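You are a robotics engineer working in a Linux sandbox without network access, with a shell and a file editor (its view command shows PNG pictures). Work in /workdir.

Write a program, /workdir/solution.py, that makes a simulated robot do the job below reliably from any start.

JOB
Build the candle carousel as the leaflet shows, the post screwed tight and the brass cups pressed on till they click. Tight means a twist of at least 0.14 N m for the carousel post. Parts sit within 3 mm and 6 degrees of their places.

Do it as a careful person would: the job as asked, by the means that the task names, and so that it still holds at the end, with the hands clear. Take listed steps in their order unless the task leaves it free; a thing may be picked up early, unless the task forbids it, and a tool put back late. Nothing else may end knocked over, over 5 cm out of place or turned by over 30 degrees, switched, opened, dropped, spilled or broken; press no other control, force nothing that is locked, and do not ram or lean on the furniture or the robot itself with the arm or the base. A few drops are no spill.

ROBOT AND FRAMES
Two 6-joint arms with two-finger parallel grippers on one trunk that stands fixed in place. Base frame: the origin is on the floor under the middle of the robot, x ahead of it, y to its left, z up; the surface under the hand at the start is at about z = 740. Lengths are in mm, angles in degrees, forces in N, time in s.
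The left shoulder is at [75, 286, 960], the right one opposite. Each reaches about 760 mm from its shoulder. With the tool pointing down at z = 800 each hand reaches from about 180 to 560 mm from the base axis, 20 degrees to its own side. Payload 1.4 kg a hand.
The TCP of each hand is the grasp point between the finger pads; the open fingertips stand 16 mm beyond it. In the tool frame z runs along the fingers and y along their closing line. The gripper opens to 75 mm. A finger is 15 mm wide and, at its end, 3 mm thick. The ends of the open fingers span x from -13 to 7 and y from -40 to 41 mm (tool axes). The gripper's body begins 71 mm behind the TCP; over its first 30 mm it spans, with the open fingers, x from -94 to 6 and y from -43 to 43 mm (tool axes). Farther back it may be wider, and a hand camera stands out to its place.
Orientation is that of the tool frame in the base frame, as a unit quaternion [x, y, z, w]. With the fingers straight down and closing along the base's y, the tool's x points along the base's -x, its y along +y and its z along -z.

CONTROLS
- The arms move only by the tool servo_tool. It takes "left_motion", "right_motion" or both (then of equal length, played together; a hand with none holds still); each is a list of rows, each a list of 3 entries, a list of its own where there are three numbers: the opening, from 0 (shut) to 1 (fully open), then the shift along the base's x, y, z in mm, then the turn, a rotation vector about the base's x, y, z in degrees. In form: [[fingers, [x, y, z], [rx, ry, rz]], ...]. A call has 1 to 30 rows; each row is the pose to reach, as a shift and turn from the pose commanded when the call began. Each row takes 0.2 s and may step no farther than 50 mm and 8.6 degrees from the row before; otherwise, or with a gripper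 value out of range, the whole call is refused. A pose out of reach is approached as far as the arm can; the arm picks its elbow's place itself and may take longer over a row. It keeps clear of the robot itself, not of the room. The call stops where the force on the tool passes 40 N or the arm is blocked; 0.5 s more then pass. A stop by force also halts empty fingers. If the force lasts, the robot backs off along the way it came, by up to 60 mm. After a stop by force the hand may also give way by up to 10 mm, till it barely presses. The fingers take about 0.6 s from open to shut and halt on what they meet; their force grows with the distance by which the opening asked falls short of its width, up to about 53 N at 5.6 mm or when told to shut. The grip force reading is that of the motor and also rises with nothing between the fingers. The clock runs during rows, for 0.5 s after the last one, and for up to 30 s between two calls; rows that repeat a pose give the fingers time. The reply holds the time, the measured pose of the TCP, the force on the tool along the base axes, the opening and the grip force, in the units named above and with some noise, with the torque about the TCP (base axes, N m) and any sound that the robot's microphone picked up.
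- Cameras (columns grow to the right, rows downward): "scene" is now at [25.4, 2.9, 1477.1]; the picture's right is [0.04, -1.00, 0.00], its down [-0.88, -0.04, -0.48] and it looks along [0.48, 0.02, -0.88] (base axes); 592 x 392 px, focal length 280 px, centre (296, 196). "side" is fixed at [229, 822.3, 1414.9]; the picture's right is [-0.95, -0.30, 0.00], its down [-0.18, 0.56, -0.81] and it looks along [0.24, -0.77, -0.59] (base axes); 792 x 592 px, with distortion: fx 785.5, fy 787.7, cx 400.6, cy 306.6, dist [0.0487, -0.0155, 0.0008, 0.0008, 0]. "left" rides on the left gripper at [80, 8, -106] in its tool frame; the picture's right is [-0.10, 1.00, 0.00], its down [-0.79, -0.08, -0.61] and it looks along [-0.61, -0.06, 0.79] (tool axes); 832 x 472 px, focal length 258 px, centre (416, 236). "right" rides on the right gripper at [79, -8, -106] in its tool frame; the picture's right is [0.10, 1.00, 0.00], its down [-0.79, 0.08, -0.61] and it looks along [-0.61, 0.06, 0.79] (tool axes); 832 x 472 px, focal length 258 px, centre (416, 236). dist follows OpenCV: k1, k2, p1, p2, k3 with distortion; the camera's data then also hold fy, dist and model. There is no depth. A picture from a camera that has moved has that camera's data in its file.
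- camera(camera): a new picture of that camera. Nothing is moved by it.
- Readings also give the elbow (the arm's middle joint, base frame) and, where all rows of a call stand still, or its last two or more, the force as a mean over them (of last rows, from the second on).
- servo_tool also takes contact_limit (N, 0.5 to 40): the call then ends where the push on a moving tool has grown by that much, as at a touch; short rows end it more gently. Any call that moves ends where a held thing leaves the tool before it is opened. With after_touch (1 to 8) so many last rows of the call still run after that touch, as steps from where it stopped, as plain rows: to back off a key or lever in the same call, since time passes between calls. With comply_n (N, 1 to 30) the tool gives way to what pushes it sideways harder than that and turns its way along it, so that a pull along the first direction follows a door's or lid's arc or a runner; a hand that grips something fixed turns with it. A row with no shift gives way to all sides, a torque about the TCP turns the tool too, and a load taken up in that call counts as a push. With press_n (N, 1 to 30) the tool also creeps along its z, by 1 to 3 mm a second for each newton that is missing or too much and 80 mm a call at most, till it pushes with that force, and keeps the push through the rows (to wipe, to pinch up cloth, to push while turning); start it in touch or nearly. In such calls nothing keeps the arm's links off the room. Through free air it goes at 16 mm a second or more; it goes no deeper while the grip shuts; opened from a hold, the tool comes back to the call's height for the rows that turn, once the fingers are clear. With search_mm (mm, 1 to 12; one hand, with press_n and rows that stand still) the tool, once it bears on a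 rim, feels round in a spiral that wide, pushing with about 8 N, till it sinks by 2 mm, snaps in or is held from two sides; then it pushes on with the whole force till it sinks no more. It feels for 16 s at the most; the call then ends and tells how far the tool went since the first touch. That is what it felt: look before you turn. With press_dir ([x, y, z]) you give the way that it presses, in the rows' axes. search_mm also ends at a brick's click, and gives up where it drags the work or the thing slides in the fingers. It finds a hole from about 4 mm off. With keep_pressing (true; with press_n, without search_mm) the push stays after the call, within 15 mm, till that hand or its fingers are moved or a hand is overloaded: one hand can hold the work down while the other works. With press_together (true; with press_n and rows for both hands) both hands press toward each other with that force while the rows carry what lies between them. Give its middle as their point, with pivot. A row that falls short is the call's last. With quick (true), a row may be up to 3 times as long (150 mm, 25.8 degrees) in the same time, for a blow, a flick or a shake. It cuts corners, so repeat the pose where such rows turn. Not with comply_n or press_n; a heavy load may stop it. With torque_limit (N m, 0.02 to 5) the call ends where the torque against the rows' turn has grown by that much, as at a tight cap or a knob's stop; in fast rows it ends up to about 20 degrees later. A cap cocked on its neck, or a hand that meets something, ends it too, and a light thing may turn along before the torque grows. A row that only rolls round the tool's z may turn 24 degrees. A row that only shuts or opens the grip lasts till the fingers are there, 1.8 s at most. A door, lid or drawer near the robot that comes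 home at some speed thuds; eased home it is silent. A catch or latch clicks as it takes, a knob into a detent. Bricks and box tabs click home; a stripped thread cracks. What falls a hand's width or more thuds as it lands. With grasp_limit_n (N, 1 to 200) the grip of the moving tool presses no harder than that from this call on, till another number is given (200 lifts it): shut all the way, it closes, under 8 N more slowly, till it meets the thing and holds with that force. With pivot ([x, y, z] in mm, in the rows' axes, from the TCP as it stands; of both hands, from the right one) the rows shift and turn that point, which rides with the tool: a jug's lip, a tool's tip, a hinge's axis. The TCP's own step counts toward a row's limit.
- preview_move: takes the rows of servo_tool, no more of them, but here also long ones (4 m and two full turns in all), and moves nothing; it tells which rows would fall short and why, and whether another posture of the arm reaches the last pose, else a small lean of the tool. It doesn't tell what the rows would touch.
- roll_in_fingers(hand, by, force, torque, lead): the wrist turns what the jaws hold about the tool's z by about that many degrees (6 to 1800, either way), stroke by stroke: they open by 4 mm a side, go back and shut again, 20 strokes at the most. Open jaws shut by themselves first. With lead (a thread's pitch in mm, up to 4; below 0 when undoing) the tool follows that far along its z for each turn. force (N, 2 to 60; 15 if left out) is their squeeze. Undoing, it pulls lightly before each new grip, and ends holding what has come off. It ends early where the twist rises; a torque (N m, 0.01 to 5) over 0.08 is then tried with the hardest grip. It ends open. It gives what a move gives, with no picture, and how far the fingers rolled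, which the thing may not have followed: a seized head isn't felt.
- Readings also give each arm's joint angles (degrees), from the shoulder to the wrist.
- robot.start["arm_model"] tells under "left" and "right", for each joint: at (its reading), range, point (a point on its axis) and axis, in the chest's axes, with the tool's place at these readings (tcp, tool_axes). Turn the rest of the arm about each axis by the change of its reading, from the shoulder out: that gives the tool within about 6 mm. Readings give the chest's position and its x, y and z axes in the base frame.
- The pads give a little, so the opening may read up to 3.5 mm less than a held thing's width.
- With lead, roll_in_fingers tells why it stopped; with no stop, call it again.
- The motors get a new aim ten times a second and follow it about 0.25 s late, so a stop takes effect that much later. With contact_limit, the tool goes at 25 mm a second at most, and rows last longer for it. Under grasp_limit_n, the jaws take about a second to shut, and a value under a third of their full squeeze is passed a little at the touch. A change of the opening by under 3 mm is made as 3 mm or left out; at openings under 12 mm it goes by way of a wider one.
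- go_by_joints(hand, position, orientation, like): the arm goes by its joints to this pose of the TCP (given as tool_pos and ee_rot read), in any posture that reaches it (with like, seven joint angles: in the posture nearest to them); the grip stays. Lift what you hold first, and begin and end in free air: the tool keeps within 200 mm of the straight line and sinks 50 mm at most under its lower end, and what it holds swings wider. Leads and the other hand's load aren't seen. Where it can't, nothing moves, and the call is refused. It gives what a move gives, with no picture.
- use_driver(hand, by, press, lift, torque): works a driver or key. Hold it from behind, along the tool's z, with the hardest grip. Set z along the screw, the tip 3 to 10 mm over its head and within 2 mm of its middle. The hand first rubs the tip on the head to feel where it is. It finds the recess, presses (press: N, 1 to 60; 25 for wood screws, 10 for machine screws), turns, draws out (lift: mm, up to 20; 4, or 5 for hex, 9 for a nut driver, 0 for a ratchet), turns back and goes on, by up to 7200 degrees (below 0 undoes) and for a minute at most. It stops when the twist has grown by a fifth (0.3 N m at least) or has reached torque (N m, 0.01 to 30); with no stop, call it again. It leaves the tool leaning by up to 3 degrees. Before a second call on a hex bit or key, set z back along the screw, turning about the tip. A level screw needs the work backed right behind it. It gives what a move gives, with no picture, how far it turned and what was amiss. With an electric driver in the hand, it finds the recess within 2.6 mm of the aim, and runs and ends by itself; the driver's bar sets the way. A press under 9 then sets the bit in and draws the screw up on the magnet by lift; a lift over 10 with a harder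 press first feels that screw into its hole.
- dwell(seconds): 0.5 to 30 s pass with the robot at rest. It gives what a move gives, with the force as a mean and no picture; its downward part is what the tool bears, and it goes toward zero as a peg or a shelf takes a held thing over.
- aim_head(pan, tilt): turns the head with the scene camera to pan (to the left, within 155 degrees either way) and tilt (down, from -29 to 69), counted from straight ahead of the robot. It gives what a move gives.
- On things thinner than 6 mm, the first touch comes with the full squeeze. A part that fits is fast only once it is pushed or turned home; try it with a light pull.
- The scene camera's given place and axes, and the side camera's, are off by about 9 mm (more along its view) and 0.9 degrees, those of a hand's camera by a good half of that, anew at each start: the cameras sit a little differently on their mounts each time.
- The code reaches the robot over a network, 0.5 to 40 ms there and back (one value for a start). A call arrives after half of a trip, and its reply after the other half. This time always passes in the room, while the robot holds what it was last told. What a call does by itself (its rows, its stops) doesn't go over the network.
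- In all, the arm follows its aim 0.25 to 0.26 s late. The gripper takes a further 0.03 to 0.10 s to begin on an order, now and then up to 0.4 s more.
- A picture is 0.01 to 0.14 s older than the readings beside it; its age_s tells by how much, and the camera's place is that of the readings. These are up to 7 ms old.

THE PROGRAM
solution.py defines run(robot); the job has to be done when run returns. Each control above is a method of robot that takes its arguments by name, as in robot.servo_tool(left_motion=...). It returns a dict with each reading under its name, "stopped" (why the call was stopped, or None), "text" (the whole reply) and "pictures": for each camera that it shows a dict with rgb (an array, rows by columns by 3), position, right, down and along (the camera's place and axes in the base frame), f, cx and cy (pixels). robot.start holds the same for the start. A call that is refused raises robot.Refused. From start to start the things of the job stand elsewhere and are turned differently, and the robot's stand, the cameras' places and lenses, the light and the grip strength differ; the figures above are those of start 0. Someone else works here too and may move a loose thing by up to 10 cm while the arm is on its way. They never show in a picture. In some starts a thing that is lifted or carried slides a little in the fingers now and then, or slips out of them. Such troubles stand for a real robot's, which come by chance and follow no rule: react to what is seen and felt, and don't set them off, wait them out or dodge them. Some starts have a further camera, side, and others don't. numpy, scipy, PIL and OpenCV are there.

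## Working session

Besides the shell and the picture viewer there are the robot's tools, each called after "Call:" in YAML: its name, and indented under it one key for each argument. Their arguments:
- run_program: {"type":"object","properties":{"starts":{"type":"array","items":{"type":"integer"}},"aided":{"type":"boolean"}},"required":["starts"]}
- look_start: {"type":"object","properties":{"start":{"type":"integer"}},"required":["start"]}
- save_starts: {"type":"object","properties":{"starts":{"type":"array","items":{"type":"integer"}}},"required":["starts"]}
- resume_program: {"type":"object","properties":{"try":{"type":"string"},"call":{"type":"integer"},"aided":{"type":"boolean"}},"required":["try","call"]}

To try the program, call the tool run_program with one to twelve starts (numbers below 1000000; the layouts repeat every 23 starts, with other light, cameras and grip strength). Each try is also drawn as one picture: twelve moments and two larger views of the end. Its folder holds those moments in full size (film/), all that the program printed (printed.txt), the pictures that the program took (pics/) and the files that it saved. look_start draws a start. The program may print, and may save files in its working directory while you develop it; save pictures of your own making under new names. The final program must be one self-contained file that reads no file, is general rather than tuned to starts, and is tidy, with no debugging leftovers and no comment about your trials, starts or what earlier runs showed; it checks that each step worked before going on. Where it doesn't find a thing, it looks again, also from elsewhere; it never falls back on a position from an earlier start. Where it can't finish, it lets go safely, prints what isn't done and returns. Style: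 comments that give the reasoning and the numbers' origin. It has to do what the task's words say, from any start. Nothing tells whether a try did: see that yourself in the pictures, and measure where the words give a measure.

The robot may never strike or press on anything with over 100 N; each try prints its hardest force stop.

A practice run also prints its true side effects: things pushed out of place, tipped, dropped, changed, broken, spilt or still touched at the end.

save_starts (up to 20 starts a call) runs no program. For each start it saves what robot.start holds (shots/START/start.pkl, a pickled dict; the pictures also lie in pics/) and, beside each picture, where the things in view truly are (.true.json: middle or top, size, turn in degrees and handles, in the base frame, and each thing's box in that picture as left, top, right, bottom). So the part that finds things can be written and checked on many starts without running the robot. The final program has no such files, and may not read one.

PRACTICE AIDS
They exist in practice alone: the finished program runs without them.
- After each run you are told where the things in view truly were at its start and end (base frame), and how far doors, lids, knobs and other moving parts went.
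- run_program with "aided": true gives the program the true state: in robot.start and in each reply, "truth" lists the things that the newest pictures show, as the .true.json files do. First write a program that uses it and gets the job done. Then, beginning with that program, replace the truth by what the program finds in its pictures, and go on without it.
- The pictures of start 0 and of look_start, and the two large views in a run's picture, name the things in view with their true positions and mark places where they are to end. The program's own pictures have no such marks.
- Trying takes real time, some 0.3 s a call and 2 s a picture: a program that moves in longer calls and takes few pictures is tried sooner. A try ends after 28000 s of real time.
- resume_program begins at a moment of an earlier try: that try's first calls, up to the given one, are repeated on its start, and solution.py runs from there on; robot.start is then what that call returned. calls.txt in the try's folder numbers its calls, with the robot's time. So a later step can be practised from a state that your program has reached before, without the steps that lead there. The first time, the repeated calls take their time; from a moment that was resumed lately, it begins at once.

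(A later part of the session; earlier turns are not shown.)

Call:
run_program:
  starts: [0,3]

```text
start 0: the program ran to its end; ended at 1091 s after 745 calls; force stops 0; side effects: cr tree0 is still touched; picture: runs/023_start0/film.png
truly, at the start (base frame, mm): carousel base middle [450.0, -5.0, 757.0], turned -90.0 degrees; red taper candle middle [557.0, -210.0, 785.0], turned -109.0 degrees; wax fir tree middle [638.0, -260.0, 768.0], turned -90.0 degrees; red taper candle middle [543.0, -253.0, 785.0], turned -109.0 degrees; wax fir tree middle [297.0, -108.0, 768.0], turned -113.0 degrees; red taper candle middle [528.0, -295.0, 785.0], turned -109.0 degrees; wax fir tree middle [343.0, -280.0, 768.0], turned -18.0 degrees; red taper candle middle [513.0, -338.0, 785.0], turned -109.0 degrees; wax fir tree middle [286.0, -190.0, 768.0], turned 25.0 degrees; rotor hub middle [422.0, 332.0, 755.0], turned -119.0 degrees; rotor vane middle [468.0, 157.0, 746.0], turned -61.0 degrees; rotor vane middle [612.0, 233.0, 750.0], turned 79.0 degrees; rotor vane middle [264.0, 71.0, 750.0], turned 62.0 degrees; rotor vane middle [290.0, 250.0, 750.0], turned 170.0 degrees; rotor vane middle [623.0, 94.0, 750.0], turned -125.0 degrees; rotor vane middle [577.0, 379.0, 750.0], turned 65.0 degrees
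truly, at the end (base frame, mm): carousel base middle [452.0, -1.0, 757.0], turned -91.0 degrees; red taper candle middle [557.0, -210.0, 785.0], turned -109.0 degrees; wax fir tree middle [414.0, -37.0, 794.0], turned -54.0 degrees; red taper candle middle [543.0, -253.0, 785.0], turned -109.0 degrees; wax fir tree middle [491.0, 36.0, 783.0], turned -45.0 degrees; red taper candle middle [528.0, -295.0, 785.0], turned -109.0 degrees; wax fir tree middle [489.0, -40.0, 783.0], turned -45.0 degrees; red taper candle middle [513.0, -338.0, 785.0], turned -109.0 degrees; wax fir tree middle [415.0, 38.0, 783.0], turned -10.0 degrees; rotor hub middle [422.0, 332.0, 755.0], turned -119.0 degrees; rotor vane middle [468.0, 157.0, 746.0], turned -61.0 degrees; rotor vane middle [612.0, 233.0, 750.0], turned 79.0 degrees; rotor vane middle [264.0, 71.0, 750.0], turned 62.0 degrees; rotor vane middle [290.0, 250.0, 750.0], turned 170.0 degrees; rotor vane middle [623.0, 94.0, 750.0], turned -125.0 degrees; rotor vane middle [577.0, 379.0, 750.0], turned 65.0 degrees
.7,1.3,14.4 0.7,1.3,14.5 0.7,1.2,14.5 0.9,-1.6,7.0 D 0.8,-1.6,7.0 D 0.9,-1.5,6.9
Trouble: a tree does not go into its seat
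292 stock [447.7  -1.3] po0 tr3 cu4 ca4 hu1 va6 [('hub', 180)]
292 tree r 3 >4.8 2s
300 tree r 4 =2.6 1s 4.8,0.9,42.4 -0.2,-1.6,15.5 0.2,-0.0,13.3 -0.3,0.3,8.7 -0.6,0.3,8.7 D -1.0,0.5,3.5 -1.2,0.7,3.8 -0.6,1.9,16.1 -2.0,-0.4,9.5 -1.0,0.2,12.3 -1.2,0.2,5.0 D -1.3,0.2,5.2 D -1.3,0.2,5.3 0.3,1.4,17.0 -1.1,0.1,9.0 -1.2,-0.1,9.5 -1.2,-0.1,9.6 -1.4,0.2,5.7 D -1.4,0.2,5.8 D -1.3,0.3,5.9 0.4,-0.2,14.1 -0.3,-0.4,11.9 -1.1,-0.3,11.2 -1.6,-0.0,6.0 D -1.6,0.1,6.0 D -1.6,0.1,6.0 -0.5,1.5,16.0 -2.0,0.6,9.8 -1.1,1.1,11.6 -1.0,0.8,11.7 -1.6,0.0,6.4 D -1.6,0.1,6.4 D -1.5,0.1,6.5
Trouble: a tree does not go into its seat
416 stock [447.3  -1.1] po0 tr3 cu4 ca4 hu1 va6 [('cup', 180), ('hub', 180)]
416 tree r 4 >4.7 3s
424 tree r 4 =2.6 2s 2.6,1.1,43.5 -2.4,-1.4,14.1 1.6,1.1,13.3 1.3,1.0,8.4 1.3,1.0,8.6 -1.3,-0.2,2.1 -1.2,-0.3,2.4 chk [ 0.1 -0.2 -0. ] 0.89
451 tree r 7 =2.6 1s -3.9,-2.8,41.1 -1.0,-0.5,17.3 -1.5,-1.7,9.2 -0.7,-0.7,7.1 0.6,0.3,7.6 3.7,3.0,7.1 D 4.0,3.2,6.8 D -7.6,-6.3,5.3 1.3,3.4,16.1 -2.0,-1.2,10.8 -3.0,-2.1,8.2 -0.3,-1.2,8.8 3.1,1.7,5.8 D 0.2,-0.8,5.5 D -1.9,-2.0,4.8 -3.8,-3.4,11.1 2.5,2.0,13.1 1.7,1.5,10.1 3.1,2.7,8.6 8.3,7.4,5.1 D 0.0,1.0,4.8 D 2.8,2.4,5.1 -5.1,-2.8,12.5 -0.5,-0.2,12.3 -0.2,-0.1,10.1 -1.0,-0.8,8.9 6.8,5.1,5.4 D 1.9,1.1,5.4 D -2.0,-2.3,5.2 0.4,0.7,14.0 -1.0,0.0,11.7 -2.2,-0.1,9.5 1.8,1.1,9.1 6.3,4.5,5.1 D -3.4,-2.4,3.7 D 19.4,14.3,4.9
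Trouble: a tree does not go into its seat
575 stock [449.5   1.3] po0 tr2 cu4 ca4 hu1 va6 []
575
Trouble: no hand can bring a tree to its seat
606 stock [450.6   0.9] po0 tr2 cu4 ca4 hu1 va6 []
606
Trouble: no hand can bring a tree to its seat
637 stock [449.6   0.3] po0 tr2 cu4 ca4 hu1 va6 [('cup', 180)]
637 tree r 7 =9.0 2s 0.8,0.3,41.9 -1.7,-0.7,16.0 -1.1,0.4,8.8 -1.2,0.4,8.8 1.3,0.3,8.8 8.8,6.3,5.6 D 1.2,0.4,3.8 D -0.2,-0.5,-0.2 0.0,-0.4,-0.4 chk [ 0.1  0.1 -0.7] 0.67
660 tree r 7 =2.6 0s -3.1,-3.3,44.9 1.1,-0.9,17.9 0.4,0.2,8.0 2.7,1.7,6.3 D 2.3,1.8,5.9 D -1.3,-0.9,5.3 -2.1,-1.4,11.1 -0.8,-0.2,12.4 0.5,0.3,11.4 -0.7,-0.5,9.4 0.8,0.5,5.7 D -0.0,-0.4,5.3 D 0.2,0.0,5.3 -2.4,-1.0,11.4 -1.2,0.1,12.3 -2.5,-2.5,9.9 -0.2,-0.7,7.8 4.6,2.8,6.8 D 1.2,0.4,5.9 D -2.6,-1.8,4.9 -2.8,-2.5,11.8 2.3,1.3,13.6 2.7,1.8,9.2 -0.7,-0.7,6.2 3.4,2.6,6.3 D -0.2,0.2,5.3 D -1.7,-1.3,5.0 -1.8,-0.5,12.7 -0.1,0.7,11.5 -0.3,0.6,10.0 4.9,3.8,6.3 D -0.6,-0.5,5.4 D -2.8,-2.6,5.2
Trouble: a tree does not go into its seat

start 3: the program ran to its end; ended at 1402 s after 991 calls; force stops 0; side effects: cr candle3 is still touched; picture: runs/023_start3/film.png
truly, at the start (base frame, mm): carousel base middle [384.0, -41.0, 757.0], turned -90.0 degrees; red taper candle middle [467.0, -265.0, 785.0], turned -88.0 degrees; wax fir tree middle [224.0, -106.0, 768.0], turned -147.0 degrees; red taper candle middle [469.0, -310.0, 785.0], turned -88.0 degrees; wax fir tree middle [536.0, -315.0, 768.0], turned -125.0 degrees; red taper candle middle [471.0, -355.0, 785.0], turned -88.0 degrees; wax fir tree middle [328.0, -180.0, 768.0], turned 99.0 degrees; red taper candle middle [472.0, -400.0, 785.0], turned -88.0 degrees; wax fir tree middle [368.0, -295.0, 768.0], turned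 103.0 degrees; rotor hub middle [298.0, 212.0, 755.0], turned -80.0 degrees; rotor vane middle [424.0, 291.0, 750.0], turned -41.0 degrees; rotor vane middle [203.0, -41.0, 750.0], turned 158.0 degrees; rotor vane middle [546.0, 97.0, 750.0], turned 80.0 degrees; rotor vane middle [384.0, 128.0, 764.0], turned -90.0 degrees; rotor vane middle [440.0, 128.0, 764.0], turned -90.0 degrees; rotor vane middle [562.0, 265.0, 750.0], turned -157.0 degrees
truly, at the end (base frame, mm): carousel base middle [385.0, -40.0, 757.0], turned -88.0 degrees; red taper candle middle [464.0, -264.0, 785.0], turned -89.0 degrees; wax fir tree middle [349.0, -80.0, 783.0], turned 120.0 degrees; red taper candle middle [316.0, -259.0, 779.0], turned -69.0 degrees; wax fir tree middle [422.0, -1.0, 783.0], turned -110.0 degrees; red taper candle middle [383.0, 37.0, 811.0], turned -35.0 degrees; wax fir tree middle [424.0, -77.0, 783.0], turned 78.0 degrees; red taper candle middle [311.0, -39.0, 820.0], turned -29.0 degrees; wax fir tree middle [346.0, -4.0, 783.0], turned 177.0 degrees; rotor hub middle [298.0, 212.0, 755.0], turned -80.0 degrees; rotor vane middle [424.0, 291.0, 750.0], turned -41.0 degrees; rotor vane middle [203.0, -41.0, 750.0], turned 158.0 degrees; rotor vane middle [546.0, 97.0, 750.0], turned 80.0 degrees; rotor vane middle [384.0, 128.0, 764.0], turned -90.0 degrees; rotor vane middle [440.0, 128.0, 764.0], turned -90.0 degrees; rotor vane middle [562.0, 265.0, 750.0], turned -157.0 degrees
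0.0,0.2,10.5 -0.6,-0.6,2.8 -0.6,-0.5,2.8 -1.1,-1.1,15.2 -0.4,-0.2,12.6 0.5,0.7,11.2 0.6,0.8,10.4 -0.7,-0.4,3.0 -0.5,-0.4,3.0 -0.7,-1.3,17.2 -0.0,-0.5,10.8 -0.6,-0.8,3.5 -0.5,-0.5,3.3 -1.8,-1.9,9.5 0.2,0.3,14.8 0.8,1.0,14.0 -1.5,-1.3,7.0 1.3,1.6,7.4 D 1.3,1.6,7.5 D 1.1,1.5,7.7
Trouble: a cup does not go into its seat
551 stock [385.9 -41.1] po0 tr0 cu4 ca4 hu1 va6 []
551 cup r 4 >4.4 3s
559 cup r 5 =2.2 4s 4.0,-1.4,40.3 -2.4,-1.4,12.8 -1.3,-0.4,12.7 0.3,1.0,10.4 0.9,1.6,10.6 0.2,0.8,5.4 D -0.2,-0.1,1.4 -0.0,-0.0,1.3 click 3 [-5.2 -2.9 17.9] chk [ 0.2 -0.   0.4] 0.86
591 cup l 4 =2.2 3s 0.9,-2.9,41.3 -0.6,-0.3,19.9 -0.9,0.1,9.0 -0.8,-0.2,8.4 -0.1,0.9,2.3 -0.0,1.0,2.3 click 6 [-4.8  6.3 25.6] chk [1.3 1.2 1. ] 0.89
623 cup r 5 =2.2 1s -1.0,2.4,39.6 -1.8,1.7,18.4 -0.8,0.1,10.0 -1.1,-0.6,9.1 0.6,-1.3,9.5 3.4,0.1,2.8 3.5,0.3,2.7 -1.7,-2.5,12.9 -0.4,-0.3,12.2 1.6,0.8,10.2 2.3,1.5,10.3 0.4,0.4,1.5 2.9,1.2,1.5 click 1 [-5.2 -1.8 14.2] chk [-0.2  0.   0.4] 0.84
666 cup r 6 =2.6 0s 0.2,-1.8,41.9 -1.1,-1.1,16.9 2.5,-1.0,8.2 3.8,0.7,6.5 0.2,1.1,6.8 -0.7,1.3,2.3 -0.7,1.3,2.3 click 6 [-7.6 -5.1 22.9]
Trouble: a cup did not click
727 stock [385.4 -40.6] po0 tr0 cu1 ca4 hu1 va6 []
727 cup r 6 >4.3 3s
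735 cup l 3 =2.8 1s 0.2,-1.7,41.1 -1.0,-0.4,17.1 0.2,-0.4,12.5 0.6,-0.6,11.0 -0.7,0.4,8.9 -0.7,0.3,2.4 -0.8,0.3,2.3 click 4 [-1.5  0.3 19.8] chk [1.1 0.4 1.1] 0.98
769 candle r 4 =2.1 3s 2.2,5.5,56.4 -0.6,1.2,29.5 -1.4,0.3,20.0 -1.4,0.0,19.0 -0.1,-0.7,18.4 5.0,6.6,8.8 5.2,7.6,-1.8 chk [-0.5 -0.4  0.5] 0.59
797 candle r 5 =2.1 3s 0.0,-3.1,55.3 -0.5,-1.0,27.5 1.2,1.2,21.5 -1.2,-0.2,19.0 -1.4,-0.4,18.6 2.3,3.5,7.9 2.7,4.1,7.2 -1.4,-1.6,26.9 -0.8,-0.7,20.8 -1.6,-0.8,18.8 -0.6,0.4,18.6 1.3,1.9,11.1 1.3,1.8,10.8 -4.0,-1.8,24.3 -0.6,-1.3,21.3 0.4,-0.6,19.8 2.5,1.5,17.2 D 2.6,1.7,16.9 D 2.7,1.9,16.7 -0.3,-0.4,24.1 -0.8,-0.7,22.1 1.5,2.2,9.1 3.8,5.4,4.7 -1.8,-2.6,26.8 -3.7,-4.9,19.9 -0.3,-0.4,19.5 0.7,0.8,8.2 2.0,2.5,8.6
Trouble: a candle does not go into its seat
904 stock [385.6 -41. ] po0 tr0 cu0 ca3 hu1 va6 []
904 candle r 5 >4.2 3s
912 candle r 5 =2.1 2s 0.0,-1.1,56.9 -0.9,-1.7,28.3 0.6,0.6,20.3 0.4,0.3,20.1 3.6,5.5,6.4 4.7,7.1,4.5 -3.3,-4.3,27.4 -4.1,-4.8,18.5 0.8,0.5,18.2 0.4,0.1,18.2 1.7,2.0,8.9 1.8,2.0,8.8 -4.0,-1.7,24.7 -1.5,-1.2,21.6 0.3,0.1,18.6 2.1,2.5,7.2 2.5,2.9,6.7 -4.7,-5.2,22.9 1.3,0.9,22.7 1.9,1.6,20.8 -0.6,-1.0,16.2 1.7,1.9,7.7 2.0,2.3,7.3 -2.8,-2.2,24.6 -1.4,-0.8,21.7 -1.3,-0.6,19.9 -0.7,-0.1,19.0 1.9,2.3,7.4 2.1,2.5,7.3
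Trouble: a candle does not go into its seat
```

```bash
cd /workdir && ls && wc -l src/*.py && cat src/a_frames.py src/b_shapes.py
```

```text
__pycache__
build.py
col.py
dev.py
ed.py
exp1.py
exp2.py
exp3.py
f3.py
f4.py
f5.py
f6.py
fing.py
fit0.py
fit1.py
fit2.py
geo.py
geo1.py
geo2.py
geo3.py
geo4.py
geo5.py
geo6.py
hy.py
hy2.py
k1.py
kin0.py
lg.py
main.py
o1.txt
o2.txt
pf.py
pics
rec.py
resume.txt
rp.py
runs
see.py
shots
solution.py
src
start0
t.py
t2.py
t3.py
trk.py
truth.py
v
vw.py
  103 src/a_frames.py
  137 src/b_shapes.py
  249 src/c_vision.py
  240 src/d_arm.py
  107 src/e_calibrate.py
  132 src/f_parts.py
  118 src/g_world.py
  187 src/h_plan.py
  198 src/i_bench.py
  183 src/j_handle.py
  158 src/k_job.py
 1812 total
"""Builds the candle carousel in the leaflet's order: post, trees, cups, candles, hub, vanes.

The motors' readings miss the true hand by degrees, so everything rests on the hand cameras:
the arms are first calibrated on the carousel's base, every part is found by fitting its shape
to pictures, and each part is steered onto its seat with both of them in one picture.
Lengths are in mm, angles in degrees, and a pose is a 4 x 4 matrix.
"""
import copy
import itertools
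from functools import cached_property

import cv2
import numpy as np
from scipy import ndimage
from scipy.optimize import least_squares
from scipy.spatial import ConvexHull, cKDTree
from scipy.spatial.transform import Rotation


class Trouble(Exception):
    """One attempt at a step went wrong; the caller may look again and retry."""


# ---------------------------------------------------------------------------------------------
# Poses
# ---------------------------------------------------------------------------------------------

X, Y, Z = np.eye(3)
TABLE = 740.0


def norm(v):
    return np.linalg.norm(v, axis=-1)


def unit(v):
    return v / np.maximum(norm(v), 1e-9)[..., None]


def wrap(angle, period=360.0):
    return (angle + period / 2) % period - period / 2


def ramp(x, zero, one):
    return np.clip((x - zero) / (one - zero), 0, 1)


def shift(v):
    pose = np.eye(4)
    pose[:3, 3] = v
    return pose


def turn(rotvec, about=(0, 0, 0)):
    pose = np.eye(4)
    pose[:3, :3] = cv2.Rodrigues(np.radians(np.asarray(rotvec, float)))[0]
    pose[:3, 3] = about - pose[:3, :3] @ about
    return pose


def twist(step, about):
    """A turn by step[3:] about a point, then a shift by step[:3]."""
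    return shift(step[:3]) @ turn(step[3:], about)


def inv(pose):
    return np.linalg.inv(pose)


def apply(pose, points):
    return np.asarray(points, float) @ pose[:3, :3].T + pose[:3, 3]


def rotvec(pose):
    return Rotation.from_matrix(pose[..., :3, :3]).as_rotvec(degrees=True)


def gap(to, start, point=(0, 0, 0)):
    """The twist from one pose to another, about a point given in the body's own frame."""
    return np.r_[apply(to, point) - apply(start, point), rotvec(to @ inv(start))]


def heading(v):
    return np.degrees(np.arctan2(v[1], v[0]))


def angle_between(a, b):
    return np.degrees(np.arctan2(norm(np.cross(a, b)), np.dot(a, b)))


def tilt(pose):
    return angle_between(pose[:3, 2], Z)


def swing(a, b):
    """The shortest rotation vector that takes direction a to direction b."""
    return unit(np.cross(a, b)) * angle_between(a, b)


def tool_pose(position, yaw=0.0, pitch=0.0, roll=0.0):
    """Fingers down, the camera looking along yaw; pitch leans the fingertips that way."""
    return (shift(position) @ turn(yaw * Z) @ turn(roll * X) @ turn(-pitch * Y)
            @ np.diag([-1.0, 1, -1, 1]))


# ---------------------------------------------------------------------------------------------
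# Shapes. All sizes were measured in close pictures. A round part's origin is the middle of its
# underside, with z along its axis.
# ---------------------------------------------------------------------------------------------

def circle(radius, height, count=32, centre=(0, 0)):
    a = np.radians(np.arange(count) * 360 / count)
    return np.c_[centre[0] + radius * np.cos(a), centre[1] + radius * np.sin(a),
                 np.full(count, float(height))]


def lathe(*profile, count=32, centre=(0, 0)):
    """A convex turned piece, from (radius, height) pairs."""
    return np.vstack([circle(r, z, count, centre) for r, z in profile])


def box(xs, ys, zs):
    return np.array(list(itertools.product(xs, ys, zs)), float)


def polar(radius, angle):
    return radius * np.array([np.cos(np.radians(angle)), np.sin(np.radians(angle))])


class Shape:
    """A union of convex pieces in one colour, perhaps with dark holes that open upwards."""

    def __init__(self, colour, pieces, mouths=None):
        self.colour, self.pieces, self.mouths = colour, pieces, mouths
        self.corners = np.vstack(pieces) if pieces else mouths[0]
        self.middle = (self.corners.min(0) + self.corners.max(0)) / 2

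    @cached_property
    def planes(self):
        return [np.unique(ConvexHull(piece).equations.round(4), axis=0) for piece in self.pieces]

    def distance(self, points):
        """From each point to the shape (a little short near corners); negative inside."""
        return np.min([(points @ p[:, :3].T + p[:, 3]).max(1) for p in self.planes], axis=0)

    def scatter(self, nearest, farthest, count):
        """Evenly spread points whose distance from the shape lies in a range."""
        points = np.random.default_rng(0).uniform(self.corners.min(0) - farthest,
                                                  self.corners.max(0) + farthest, (40000, 3))
        distance = self.distance(points)
        points = points[(distance > nearest) & (distance < farthest)]
        chosen, apart = [], np.full(len(points), np.inf)
        for _ in range(count):
            chosen.append(points[apart.argmax()])
            apart = np.minimum(apart, norm(points - chosen[-1]))
        return np.array(chosen)

    @cached_property
    def core(self):
        return self.scatter(-99, -0.8, 60)

    @cached_property
    def halo(self):
        return self.scatter(4, 8, 80)

    @cached_property
    def skin(self):
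        """Points about 4 mm apart on the surface, for checking clearance."""
        area = sum(ConvexHull(piece).area for piece in self.pieces)
        return self.scatter(-1.5, 0.3, min(int(area / 16), 2500))


class Group:
    """Shapes that move as one body: the first in its own frame, the others at poses on it."""

    def __init__(self, shape, others):
        self.middle, self.first, self.others = shape.middle, shape, others


def round_mouths(radius, height, centres, count=24):
    return (np.vstack([circle(radius, height, count, c) for c in centres]),
            np.vstack([circle(1, 0, count) for _ in centres]))


def slot_mouths(x0, x1, y, height, poses):
    t, one = np.linspace(0.15, 0.85, 5), np.ones(5)
    points = np.vstack([np.c_[x0 + (x1 - x0) * t, s * y * one, height * one] for s in (-1, 1)]
                       + [np.c_[x * one, y * (2 * t - 1), height * one] for x in (x0, x1)])
    outward = np.repeat([-Y, Y, -X, X], 5, axis=0)
    return (np.vstack([apply(pose, points) for pose in poses]),
            np.vstack([outward @ pose[:3, :3].T for pose in poses]))


def bevelled(xs, ys, zs, bevel=0.6):
    inner = [np.add(span, (bevel, -bevel)) for span in (xs, ys, zs)]
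    return np.vstack([box(xs, *inner[1:]), box(inner[0], ys, inner[2]), box(*inner[:2], zs)])


def fingers(width):
    """Both fingers in the tool frame. A station is z, near x, far x and thickness."""
    stations = [(16, 6.5, -3.9, 2.8), (12, 5.6, -7.9, 3.4), (0, 6.8, -18.2, 5.4),
                (-12, 6.8, -25.4, 7.8), (-30, 6.8, -33.3, 15.4), (-55, 6.8, -52, 25.8)]
    pieces = []
    for side in (-1, 1):
        rings = [np.array([[near, 0, z], [far, 0, z], [near, t, z], [far, min(t, 3 + t / 5), z]])
                 * [1, side, 1] + side * width / 2 * Y for z, near, far, t in stations]
        pieces += [np.vstack(rings[a:b]) for a, b in ((0, 3), (2, 4), (3, 5), (4, 6))]
    return Shape("dark", pieces)


def gripper(width):
    """All of the hand that its own camera sees: fingers, their sliders and the body."""
    slider = width / 2 + 28
    return Shape("dark", fingers(width).pieces + [box((-70, 8), (-slider, slider), (-72, -55)),
                                                  box((-94, 10), (-50, 50), (-125, -62))])


HOLES = [polar(54, 45 + 90 * k) for k in range(4)]
PINS = [polar(78, 90 * k) for k in range(4)]
BASE = Shape("brown", [lathe((98, 0), (100, 2.2), (100, 17), (97, 20), count=96)],
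             round_mouths(8.4, 19, HOLES))
PIN = Shape("brass", [lathe((3.9, 0), (3.9, 4), (3.1, 6.1), count=16)])
POST = Shape("beech", [lathe((13, 0), (14, 1), (14, 31), (9, 39)), lathe((9, 39), (7.9, 113.5)),
                       lathe((7.9, 113.5), (10.9, 120.5), (10.9, 123.5))])
TREE = Shape("green", [lathe((7, 0), (8, 1), (8, 8.5)),
                       lathe((14.3, 8.5), (14.3, 15.7), (9.3, 25.7)),
                       lathe((11.7, 25.7), (11.7, 30.6), (5.9, 38.1)),
                       lathe((8.1, 38.1), (8.1, 39.6), (0.8, 54.2))])
CUP = Shape("brass", [lathe((11.7, 0), (12.4, 0.7), (12.4, 2.6), (10.8, 9)),
                      lathe((10.8, 9), (9.6, 20.7)), lathe((9.6, 20.7), (12.7, 23.4), (12.7, 24.4))])
CANDLE = Shape("red", [lathe((6.3, 0), (7, 0.7), (7, 60), (3, 70))])
SLOTS = [turn(60 * k * Z) for k in range(6)]
HUB = Shape("red", [lathe((16, 0), (28, 5), (28, 30.3), (27.3, 31), count=64)],
            slot_mouths(14.8, 24.15, 3.15, 29.9, SLOTS))
# A vane's origin is where the tenon leaves the bar; x runs out to the blade, the tenon along -z.
VANE = Shape("birch", [
    bevelled((-5.5, 34.3), (-5, 5), (0, 12)),
    np.vstack([box((-4.5, 4.5), (-3, 3), (1, -12)), box((-3.5, 3.5), (-2, 2), (-13,))]),
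    apply(shift(6 * Z) @ turn(30 * X), np.vstack([
        box((x,), (-half, half), (-1.2, 1.2)) for x, half in ((28, 7), (85.6, 19), (94.5, 12))]))])
```

```bash
cd /workdir && cat src/c_vision.py src/d_arm.py
```

```text
# ---------------------------------------------------------------------------------------------
# Pictures
# ---------------------------------------------------------------------------------------------

TABLE_RGB = np.float32([95, 122, 150])  # every picture is balanced so that the table has this


def sample(image, uv):
    uv = np.asarray(uv, np.float32)
    return cv2.remap(image, uv[..., 0], uv[..., 1], cv2.INTER_LINEAR,
                     borderMode=cv2.BORDER_REPLICATE)


class Shot:
    """A hand camera's picture, with the true pose of the camera as far as it is known."""

    def __init__(self, picture, eye):
        self.raw, self.eye = picture["rgb"], eye
        self.f = picture["f"]
        self.centre = np.array([picture["cx"], picture["cy"]]) - 0.5
        self.hidden = np.zeros(self.raw.shape[:2], np.float32)  # 1 where the gripper is
        self.maps = {}

    @cached_property
    def rgb(self):
        rgb = self.raw.astype(np.float32)
        some = rgb[::4, ::4].reshape(-1, 3)
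        blue = some[(some[:, 2] > 1.35 * some[:, 0]) & (some[:, 2] > 1.1 * some[:, 1])
                    & (some[:, 2] > 80)]
        return rgb * (TABLE_RGB / np.median(blue, axis=0)) if len(blue) > 300 else rgb

    @cached_property
    def logs(self):
        """log(R/G), log(G/B), which shade hardly changes, and the log of the brightness."""
        r, g, b = cv2.split(np.log(cv2.GaussianBlur(self.rgb, (0, 0), 0.6) + 4))
        return r - g, g - b, np.maximum(np.maximum(r, g), b) - np.float32(np.log(154))

    def colour(self, name):
        """How well each pixel has a material's colour, from 0 to 1."""
        if name not in self.maps:
            self.maps[name] = COLOURS[name](*self.logs).astype(np.float32)
        return self.maps[name]

    def project(self, points):
        p = (np.asarray(points, float) - self.eye[:3, 3]) @ self.eye[:3, :3]
        return p[..., :2] / np.maximum(p[..., 2:], 1.0) * self.f + self.centre

    def sees(self, uv):
        rows, columns = self.hidden.shape
        inside = (uv > 3).all(-1) & (uv[..., 0] < columns - 4) & (uv[..., 1] < rows - 4)
        return inside & (sample(self.hidden, uv[None])[0] < 0.5)

    def flat(self, image, height, origin, size, cell):
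        """The picture laid onto a level plane; the result's rows run along x."""
        grid = np.array([[0, cell, origin[0]], [cell, 0, origin[1]], [0, 0, height], [0, 0, 1]])
        lens = np.array([[self.f, 0, self.centre[0]], [0, self.f, self.centre[1]], [0, 0, 1]])
        to_picture = lens @ inv(self.eye)[:3] @ grid
        flat = cv2.warpPerspective(image, to_picture, (size[1], size[0]),
                                   flags=cv2.INTER_LINEAR | cv2.WARP_INVERSE_MAP)
        depth = (to_picture[2, 0] * np.arange(size[1]) + to_picture[2, 2]
                 + to_picture[2, 1] * np.arange(size[0])[:, None])
        flat[depth < 20] = 0
        return flat

    def hulls(self, shape, pose):
        return [cv2.convexHull(self.project(apply(pose, piece)).astype(np.float32))[:, 0]
                for piece in shape.pieces]

    def mask(self, shape, pose, grow=0):
        mask = np.zeros(self.hidden.shape, np.uint8)
        for hull in self.hulls(shape, pose):
            cv2.fillConvexPoly(mask, np.int32(np.clip(hull, -3000, 3000) * 8), 1, shift=3)
        return cv2.dilate(mask, np.ones((2 * grow + 1,) * 2, np.uint8)) if grow else mask


def hue(u, v):
    return np.degrees(np.arctan2(u, v))


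# u = log(R/G), v = log(G/B), w = log brightness, as Shot.logs gives them. Typical (u, v), read
# off balanced pictures: table (-.25, -.21), base (.37, .28), post (.27, .40), vane (.11, .30),
# brass (.2, 1), red (1, 0), tree (-.6, .4), fingers and paper (0, 0).
COLOURS = {
    "table": lambda u, v, w: ramp(-u - v, 0.1, 0.3) * ramp(-v, 0.0, 0.1),
    "green": lambda u, v, w: ramp(np.minimum(-u, v + 0.1), 0.08, 0.25),
    "red": lambda u, v, w: ramp(u - 1.2 * np.maximum(v, 0), 0.28, 0.5),
    "brown": lambda u, v, w: (ramp(u + v, 0.1, 0.35) * ramp(hue(u, v), 36, 44)
                              * ramp(hue(u, v), 85, 72)),
    "beech": lambda u, v, w: (ramp(u + v, 0.3, 0.48) * ramp(hue(u, v), 45, 39)
                              * ramp(hue(u, v), 20, 27) * ramp(v, 0.85, 0.65)),
    "birch": lambda u, v, w: (ramp(u + v, 0.12, 0.24) * ramp(hue(u, v), 38, 30)
                              * ramp(hue(u, v), -10, 5) * ramp(v, 0.7, 0.55)),
    "brass": lambda u, v, w: ramp(v - 0.8 * np.abs(u) + 0.18 * ramp(w, -0.5, -0.7), 0.25, 0.45),
    "dark": lambda u, v, w: ramp(w, -0.35, -0.7) * ramp(np.hypot(u, v), 0.26, 0.14),
    "shade": lambda u, v, w: -1.6 * w,
}


def silhouette(shot, shape, pose, spacing=2.5):
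    """Points on the outline of a union of convex pieces, and its outward normals there."""
    rings = []
    for piece in shape.pieces:
        uv = shot.project(apply(pose, piece))
        order = cv2.convexHull(uv.astype(np.float32), returnPoints=False)[:, 0]
        corners = uv[order]
        sides = np.roll(corners, -1, axis=0) - corners
        rings.append((piece[order], corners, unit(sides[:, ::-1] * [1, -1]), norm(sides)))
    points, normals = [], []
    for own, (piece, corners, outward, lengths) in enumerate(rings):
        ends = np.r_[0, np.cumsum(lengths)]
        along = np.arange(0.3, ends[-1], max(spacing, ends[-1] / 200))
        k = np.searchsorted(ends, along) - 1
        share = ((along - ends[k]) / lengths[k])[:, None]
        on = piece[k] * (1 - share) + np.roll(piece, -1, axis=0)[k] * share
        beside = shot.project(apply(pose, on)) + 0.8 * outward[k]
        free = np.ones(len(k), bool)
        for other, (_, corners2, outward2, _) in enumerate(rings):
            if other != own:
                free &= (beside @ outward2.T - (corners2 * outward2).sum(1)).max(1) > 0
        points.append(on[free])
        normals.append(outward[k][free])
    return np.vstack(points), np.vstack(normals)


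def mouth_edges(shot, shape, pose):
    """Points round the mouths of holes that face the camera, with normals out of the hole."""
    points, outward = shape.mouths
    world = apply(pose, points)
    facing = unit(shot.eye[:3, 3] - world) @ pose[:3, 2] > 0.25
    along = shot.project(apply(pose, points + 0.1 * np.cross(Z, outward))) - shot.project(world)
    return points[facing], unit(along[:, ::-1] * [-1, 1])[facing]


def seek(shot, uv, normals, colour, reach):
    """Along each normal, the place where a colour ends: offsets in pixels, and weights.

    The colour map only picks the edge. Its exact place is where the picture itself changes
    fastest, which does not depend on thresholds.
    """
    steps = np.arange(-reach - 3, reach + 3.1, 0.5)
    lines = uv[:, None] + steps[:, None] * normals[:, None]
    beside = 0.8 * normals[:, None, ::-1] * [1, -1]
    rgb, amount = (sum(sample(image, lines + k * beside) for k in (-1, 0, 1)) / 3
                   for image in (shot.rgb, shot.colour(colour)))
    change = norm(ndimage.gaussian_filter1d(rgb, 1.3, axis=1, order=1)) * 2
    fall = ndimage.correlate1d(amount, np.array([1, 1, 1, 1, .5, 0, -.5, -1, -1, -1, -1]) / 4.5,
                               axis=1)
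    peak = (change >= np.roll(change, 1, 1)) & (change > np.roll(change, -1, 1))
    merit = (np.clip(fall, 0, 1) * change / (change + 12) * peak * (np.abs(steps) <= reach)
             * np.exp(-0.5 * (steps / reach) ** 2))
    k, rows = np.clip(merit.argmax(1), 1, len(steps) - 2), np.arange(len(uv))
    before, at, after = change[rows, k - 1], change[rows, k], change[rows, k + 1]
    offset = steps[k] + 0.25 * (before - after) / np.minimum(before - 2 * at + after, -1e-6)
    weight = ramp(fall[rows, k], 0.1, 0.4) * ramp(at, 2.5, 10) * (merit[rows, k] > 0)
    return np.where(weight > 0, offset, 0), weight


def find_edges(shot, shape, pose, reach, covered=None):
    """A shape's edges in a picture: (points on the shape, normals, pixels found, weights)."""
    if isinstance(shape, Group):
        covered = np.zeros(shot.hidden.shape, np.uint8) if covered is None else covered.copy()
        found = []
        for member, at in sorted(shape.others, key=lambda other: norm(
                apply(pose @ other[1], other[0].middle) - shot.eye[:3, 3])):
            points, *rest = find_edges(shot, member, pose @ at, reach, covered)
            found.append((apply(at, points), *rest))
            covered |= shot.mask(member, pose @ at, 1)
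        found.append(find_edges(shot, shape.first, pose, reach, covered))
        return [np.concatenate(column) for column in zip(*found)]
    sets = [(*silhouette(shot, shape, pose), shape.colour)] if shape.pieces else []
    if shape.mouths is not None:
        sets.append((*mouth_edges(shot, shape, pose), "shade"))
    found = [(np.zeros((0, 3)), np.zeros((0, 2)), np.zeros((0, 2)), np.zeros(0))]
    for points, normals, colour in sets:
        if not len(points):
            continue
        uv = shot.project(apply(pose, points))
        seen = shot.sees(uv)
        if covered is not None:
            seen &= sample(covered, uv[None])[0] == 0
        if seen.any():
            offset, weight = seek(shot, uv[seen], normals[seen], colour, reach)
            found.append((points[seen], normals[seen],
                          uv[seen] + offset[:, None] * normals[seen], weight))
    return [np.concatenate(column) for column in zip(*found)]


def edge_equations(shot, pose, edges, about):
    """How far the edges miss (pixels), and how a twist of the shape about a point changes it."""
    points, normals, pixels, _ = edges
    world = apply(pose, points)
    p = (world - shot.eye[:3, 3]) @ shot.eye[:3, :3]
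    slope = np.c_[normals, -(normals * p[:, :2]).sum(1) / p[:, 2]] * shot.f / p[:, 2:]
    slope = slope @ shot.eye[:3, :3].T
    miss = ((shot.project(world) - pixels) * normals).sum(1)
    return miss, np.c_[slope, np.radians(np.cross(world - about, slope))]


EDGE_NOISE = 0.7  # pixels; twice the scatter of one point, since neighbours err alike


class Fit:
    """A shape's pose in one or more pictures, found by pulling its edges onto theirs.

    `spread` tells how far the pose may be from `prior` (one sigma: three shifts of the shape's
    middle and three turns, along `axes`). `share` is the part of the edges in view that lie
    where they should, which tells whether the thing is there at all.
    """

    def __init__(self, shots, shape, prior, spread, reaches=(8, 5, 3, 2, 2), start=None,
                 axes=np.eye(3), covered=None):
        stiffness = np.kron(np.eye(2), axes[:3, :3]) / np.asarray(spread, float)
        stiffness = stiffness @ stiffness.T
        covered = covered or [None] * len(shots)
        pose = prior if start is None else start
        for reach in reaches:
            self.edges = [find_edges(s, shape, pose, reach, c) for s, c in zip(shots, covered)]
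            strength = np.concatenate([e[3] for e in self.edges])
            for width in (reach / 2, reach / 3, reach / 4):
                about = apply(pose, shape.middle)
                miss, slope = map(np.concatenate, zip(*(
                    edge_equations(s, pose, e, about) for s, e in zip(shots, self.edges))))
                weight = strength / (1 + (miss / width) ** 2) ** 2 / EDGE_NOISE ** 2
                self.information = slope.T * weight @ slope
                step = np.linalg.solve(
                    self.information + stiffness,
                    stiffness @ gap(prior, pose, shape.middle) - slope.T @ (weight * miss))
                pose = twist(step, about) @ pose
        self.pose = pose
        self.count = len(miss)
        self.share = ((np.abs(miss) < 1.1) & (strength > 0.2)).sum() / max(len(miss), 20)
        self.doubt = np.sqrt(np.diag(inv(self.information + stiffness)))


def best_turn(shots, shape, pose, period):
    """The pose turned about its own axis so that its holes lie on the darkest places."""
    points, outward = shape.mouths

    def darkness(turned):
        total = 0.0
        for shot in shots:
            inner, outer = (shot.project(apply(turned, points + k * outward)) for k in (-2.5, 3))
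            contrast = np.diff(sample(shot.colour("shade"), np.array([outer, inner])), axis=0)[0]
            total += np.clip(contrast, -1, 1) @ (shot.sees(inner) & shot.sees(outer))
        return total

    return max((pose @ turn(a * Z) for a in np.arange(-period / 2, period / 2, 2)), key=darkness)


# ---------------------------------------------------------------------------------------------
# Arms. Link lengths and joint ranges are those of robot.start["arm_model"]; a posture is the
# six joints that move. `side` is 1 for the left arm and -1 for the right.
# ---------------------------------------------------------------------------------------------

LINKS = np.array([[60, 0, 960], [20, 0, 0], [0, 0, 264.05], [245.05, 0, 60], [74, 0, 0],
                  [0, 0, 0]])
WRIST = np.array([-44.05, 0, -166.3])  # where the last two axes cross, in the tool frame
FLANGE = shift([166.3, 0, -44.05]) @ turn(90 * Y)
# The elbow is straight at 13.8. Under about 31 the hand drifts by centimetres that the readings
# don't show, so it is kept above that.
LOWEST = np.array([-148, -88, 32, -88, 2, -118.0])
HIGHEST = np.array([173, 118, 175, 88, 178, 118.0])
PLATFORM = np.array([160.0, 893.0])  # front edge (x) and top (z) of the slab that bears the arms


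def joint_axes(side):
    return np.array([-side * Z, Y, Y, Y, side * Z, -side * X])


def link_poses(side, postures):
    """The poses of the six links and of the tool, for one posture or an array of them."""
    angles = np.asarray(postures, float) - [0, 0, 90, 0, 90, 0]
    pose, poses = shift(300 * side * Y), []
    for k, axis in enumerate(joint_axes(side)):
        step = np.broadcast_to(shift(LINKS[k]), angles.shape[:-1] + (4, 4)).copy()
        cross, angle = np.cross(np.eye(3), axis), np.radians(angles[..., k, None, None])
        step[..., :3, :3] += np.sin(angle) * cross + (1 - np.cos(angle)) * (cross @ cross)
        pose = pose @ step
        poses.append(pose)
    return np.stack(poses + [pose @ FLANGE], axis=-3)


def forward(side, postures):
    return link_poses(side, postures)[..., 6, :, :]


def joint_room(postures):
    return np.minimum(postures - LOWEST, HIGHEST - postures).min(-1)


def inverse(side, poses):
    """The elbow-up posture for each tool pose, and the degrees left to the nearest joint stop."""
    upper, lower = LINKS[2, 2], norm(LINKS[3])
    bend = np.arctan2(LINKS[3, 2], LINKS[3, 0])
    wrist = poses[..., :3, :3] @ WRIST + poses[..., :3, 3] - LINKS[0] - 300 * side * Y
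    bearing = np.arctan2(wrist[..., 1], wrist[..., 0])
    cos, sin = np.cos(bearing), np.sin(bearing)
    ahead = cos[..., None] * poses[..., 0, :3] + sin[..., None] * poses[..., 1, :3]
    across = cos[..., None] * poses[..., 1, :3] - sin[..., None] * poses[..., 0, :3]
    dip = np.arctan2(-poses[..., 2, 2], ahead[..., 2])
    out = norm(wrist[..., :2]) - LINKS[1, 0] - LINKS[4, 0] * np.cos(dip)
    up = wrist[..., 2] + LINKS[4, 0] * np.sin(dip)
    elbow = np.arccos(np.clip((out**2 + up**2 - upper**2 - lower**2) / (2 * upper * lower), -1, 1))
    shoulder = np.arctan2(out, up) - np.arctan2(lower * np.sin(elbow), upper + lower * np.cos(elbow))
    postures = np.degrees(np.stack([
        -side * bearing, shoulder, elbow + bend, dip - shoulder - elbow - bend + np.pi / 2,
        np.pi / 2 + side * np.arcsin(np.clip(across[..., 2], -1, 1)),
        -side * np.arctan2(across[..., 0], across[..., 1])], axis=-1))
    return postures, joint_room(postures)


def gravity_torques(side, postures):
    """N m on each joint, from rough masses (kg) at the middles of the links."""
    links = link_poses(side, postures)
    at = links[..., :3, 3]
    masses = [(1.4, (at[..., 1, :] + at[..., 2, :]) / 2), (1.0, (at[..., 2, :] + at[..., 3, :]) / 2),
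              (0.45, (at[..., 3, :] + at[..., 4, :]) / 2),
              (0.4, (links[..., 6, :, :] @ [-44, 0, -146, 1])[..., :3]),
              (0.75, (links[..., 6, :, :] @ [-36, 0, -91, 1])[..., :3])]
    return np.stack([
        sum((np.cross(centre - at[..., k, :], -9.81e-3 * mass * Z)
             * (links[..., k, :3, :3] @ axis)).sum(-1) for mass, centre in masses[max(k - 1, 0):])
        for k, axis in enumerate(joint_axes(side))], axis=-1)


def densify(postures, step):
    return np.vstack([np.linspace(a, b, int(np.abs(b - a).max() / step) + 2)[:-1]
                      for a, b in zip(postures, postures[1:])] + [postures[-1]])


def straight(start, goal, point=(0, 0, 0)):
    """Poses along the way on which a point of the tool goes straight; the start is left out."""
    step = gap(goal, start, point)
    count = int(max(norm(step[:3]) / 10, norm(step[3:]) / 4)) + 1
    return np.array([twist(step * k / count, apply(start, point)) @ start
                     for k in range(1, count + 1)])


def camera_pose(picture):
    pose = shift(picture["position"])
    u, _, v = np.linalg.svd(np.c_[picture["right"], picture["down"], picture["along"]])
    pose[:3, :3] = u @ v
    return pose


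class Arm:
    """One arm. Poses are true poses unless they are called readings or aims; postures are
    always as the motors count them."""

    # What separates the readings from the truth: six joint offsets, each joint's sag in degrees
    # per N m, and a twist of the arm's foot. Means and sigmas, from calibrating a dozen arms.
    TYPICAL = np.array([0, 0.5, -0.5, 0, 0, 0, 0, 0.03, 0.03, 0.4, 0.6, 0, 0, 0, 0, 0, -1.2, 0])
    DOUBT = np.array([0.6, 1, 1, 2.5, 2.5, 2.5, 0.01, 0.03, 0.05, 0.25, 0.3, 0.01,
                      12, 6, 6, 0.3, 0.4, 0.01])

    def __init__(self, robot, name):
        self.robot, self.name = robot, name
        self.side = 1 if name == "left" else -1
        self.shoulder = LINKS[0] + 300 * self.side * Y
        self.errors = self.TYPICAL
        self.opening = 75.0
        self.load, self.load_width = None, 0.0  # the part in the fingers
        self.note(robot.start)
        self.aim = self.reading
        self.given_mount = inv(self.reading) @ camera_pose(robot.start["pictures"][name])
        self.mount, self.mounts = self.given_mount, []

    def note(self, reply):
        self.reply = reply
        self.reading = shift(reply[self.name + "_tool_pos"])
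        self.reading[:3, :3] = Rotation.from_quat(reply[self.name + "_ee_rot"]).as_matrix()
        self.width = reply[self.name + "_gripper_width"]
        self.force = np.array(reply[self.name + "_contact_force"])
        self.moment = np.array(reply[self.name + "_moment"])

    def joint_errors(self, postures):
        return self.errors[:6] + self.errors[6:12] * gravity_torques(self.side, postures)

    def links(self, postures):
        return (twist(self.errors[12:], self.shoulder)
                @ link_poses(self.side, postures + self.joint_errors(postures)))

    def tool(self, postures):
        return self.links(postures)[..., 6, :, :]

    def true(self, readings):
        return self.tool(inverse(self.side, readings)[0])

    def solve(self, poses):
        """Postures for tool poses, and the degrees that each leaves to the nearest joint stop."""
        joints = inverse(self.side, inv(twist(self.errors[12:], self.shoulder)) @ poses)[0]
        postures = joints - self.joint_errors(joints - self.errors[:6])
        return postures, joint_room(postures)

    @property
    def pose(self):
        return self.true(self.reading)

    @property
    def posture(self):
        return inverse(self.side, self.reading)[0]

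    @property
    def lead(self):
        """How far each joint's aim is ahead of it."""
        return inverse(self.side, self.aim)[0] - self.posture

    def look(self):
        picture = self.robot.camera(camera=self.name)["pictures"][self.name]
        if len(self.mounts) < 7:  # one rounded reading is 0.4 mm off, the median of seven isn't
            self.mounts.append(gap(inv(self.reading) @ camera_pose(picture), self.given_mount))
        self.reading = camera_pose(picture) @ inv(self.given_mount)
        shot = Shot(picture, np.eye(4))
        shot.arm, shot.reading, shot.width = self, self.reading, self.width
        return self.place(shot)

    def place(self, shot):
        """Gives one of this arm's pictures its pose and its blind area, by the calibration."""
        shot.tool = self.true(shot.reading)
        shot.eye = shot.tool @ self.mount
        shot.hidden = shot.mask(gripper(shot.width), shot.tool, 2).astype(np.float32)
        return shot

    def send(self, aims, **options):
        """Commands rows of poses as the motors read them; returns why it stopped, if it did."""
        for first in range(0, len(aims), 30):
            batch = aims[first:first + 30]
            rows = [[self.opening / 75, *gap(aim, self.aim).reshape(2, 3).tolist()]
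                    for aim in batch]
            self.note(self.robot.servo_tool(**{self.name + "_motion": rows}, **options))
            short = self.reply["stopped"] or "out of reach" in self.reply["text"]
            self.aim = self.reading if short else batch[-1]
            if self.load and self.width < self.load_width - 7:
                lost, self.load = self.load, None
                raise Trouble(f"a {lost.kind.name} slipped out of the {self.name} hand")
            if self.reply["stopped"]:
                return self.reply["stopped"]
        return None

    def follow(self, postures, pace=1.0, **options):
        """Goes through postures at that share of the top speed, easing in and out so that the
        soft joints don't swing on."""
        postures = np.clip(postures, LOWEST - [1, 1, 5, 1, 1, 1], HIGHEST + 1)
        fine = densify(np.vstack([inverse(self.side, self.aim)[0], postures]), 0.5)
        poses = forward(self.side, fine)
        length = np.r_[0, np.cumsum(np.maximum.reduce([
            norm(np.diff(poses[:, :3, 3], axis=0)) / 42,
            norm(rotvec(poses[1:] @ inv(poses[:-1]))) / 8,
            np.abs(np.diff(fine, axis=0))[:, :4].max(1) / 6]))]
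        for count in itertools.count(1):
            k = np.arange(1, count + 1)
            done = np.cumsum(np.minimum.reduce([np.full(count, pace), 0.35 * k, 0.2 * k[::-1]]))
            if done[-1] >= length[-1]:
                break
        return self.send(forward(self.side, np.column_stack([
            np.interp(done / done[-1] * length[-1], length, joint) for joint in fine.T])), **options)

    def move(self, goal, pace=0.4, **options):
        """Straight to a pose, which friction lets the hand miss by some mm."""
        return self.follow(self.solve(straight(self.pose, goal))[0], pace, **options)

    def lean(self, *offsets, rows=3, **options):
        """Shifts the aim through offsets from where it is now. In free air the hand follows to
        within a mm or two; against something fixed the arm is a spring of about 0.7 N/mm."""
        corners = np.vstack([np.zeros(3), *offsets]) @ self.pose[:3, :3] @ self.reading[:3, :3].T
        return self.send([shift(step) @ self.aim for a, b in zip(corners, corners[1:])
                          for step in np.linspace(a, b, rows + 1)[1:]], **options)

    def settle(self, goal, within, tries=3):
        """Moves the aim by what is missing till the hand is there."""
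        for _ in range(tries):
            miss = goal[:3, 3] - self.pose[:3, 3]
            if (np.abs(miss) < within).all() or self.lean(np.clip(0.8 * miss, -5, 5), rows=2):
                return

    def relax(self, lead):
        """Stops pushing: `lead` is what it was in free air."""
        self.follow([self.posture + lead], 0.3)

    def grip(self, opening, force=200):
        self.opening = opening
        if opening:
            self.load = None
        self.send([self.aim] * 2, grasp_limit_n=force)

    def heard(self):
        return " ".join(line for line in self.reply["text"].split("\n") if line.startswith("heard"))
```

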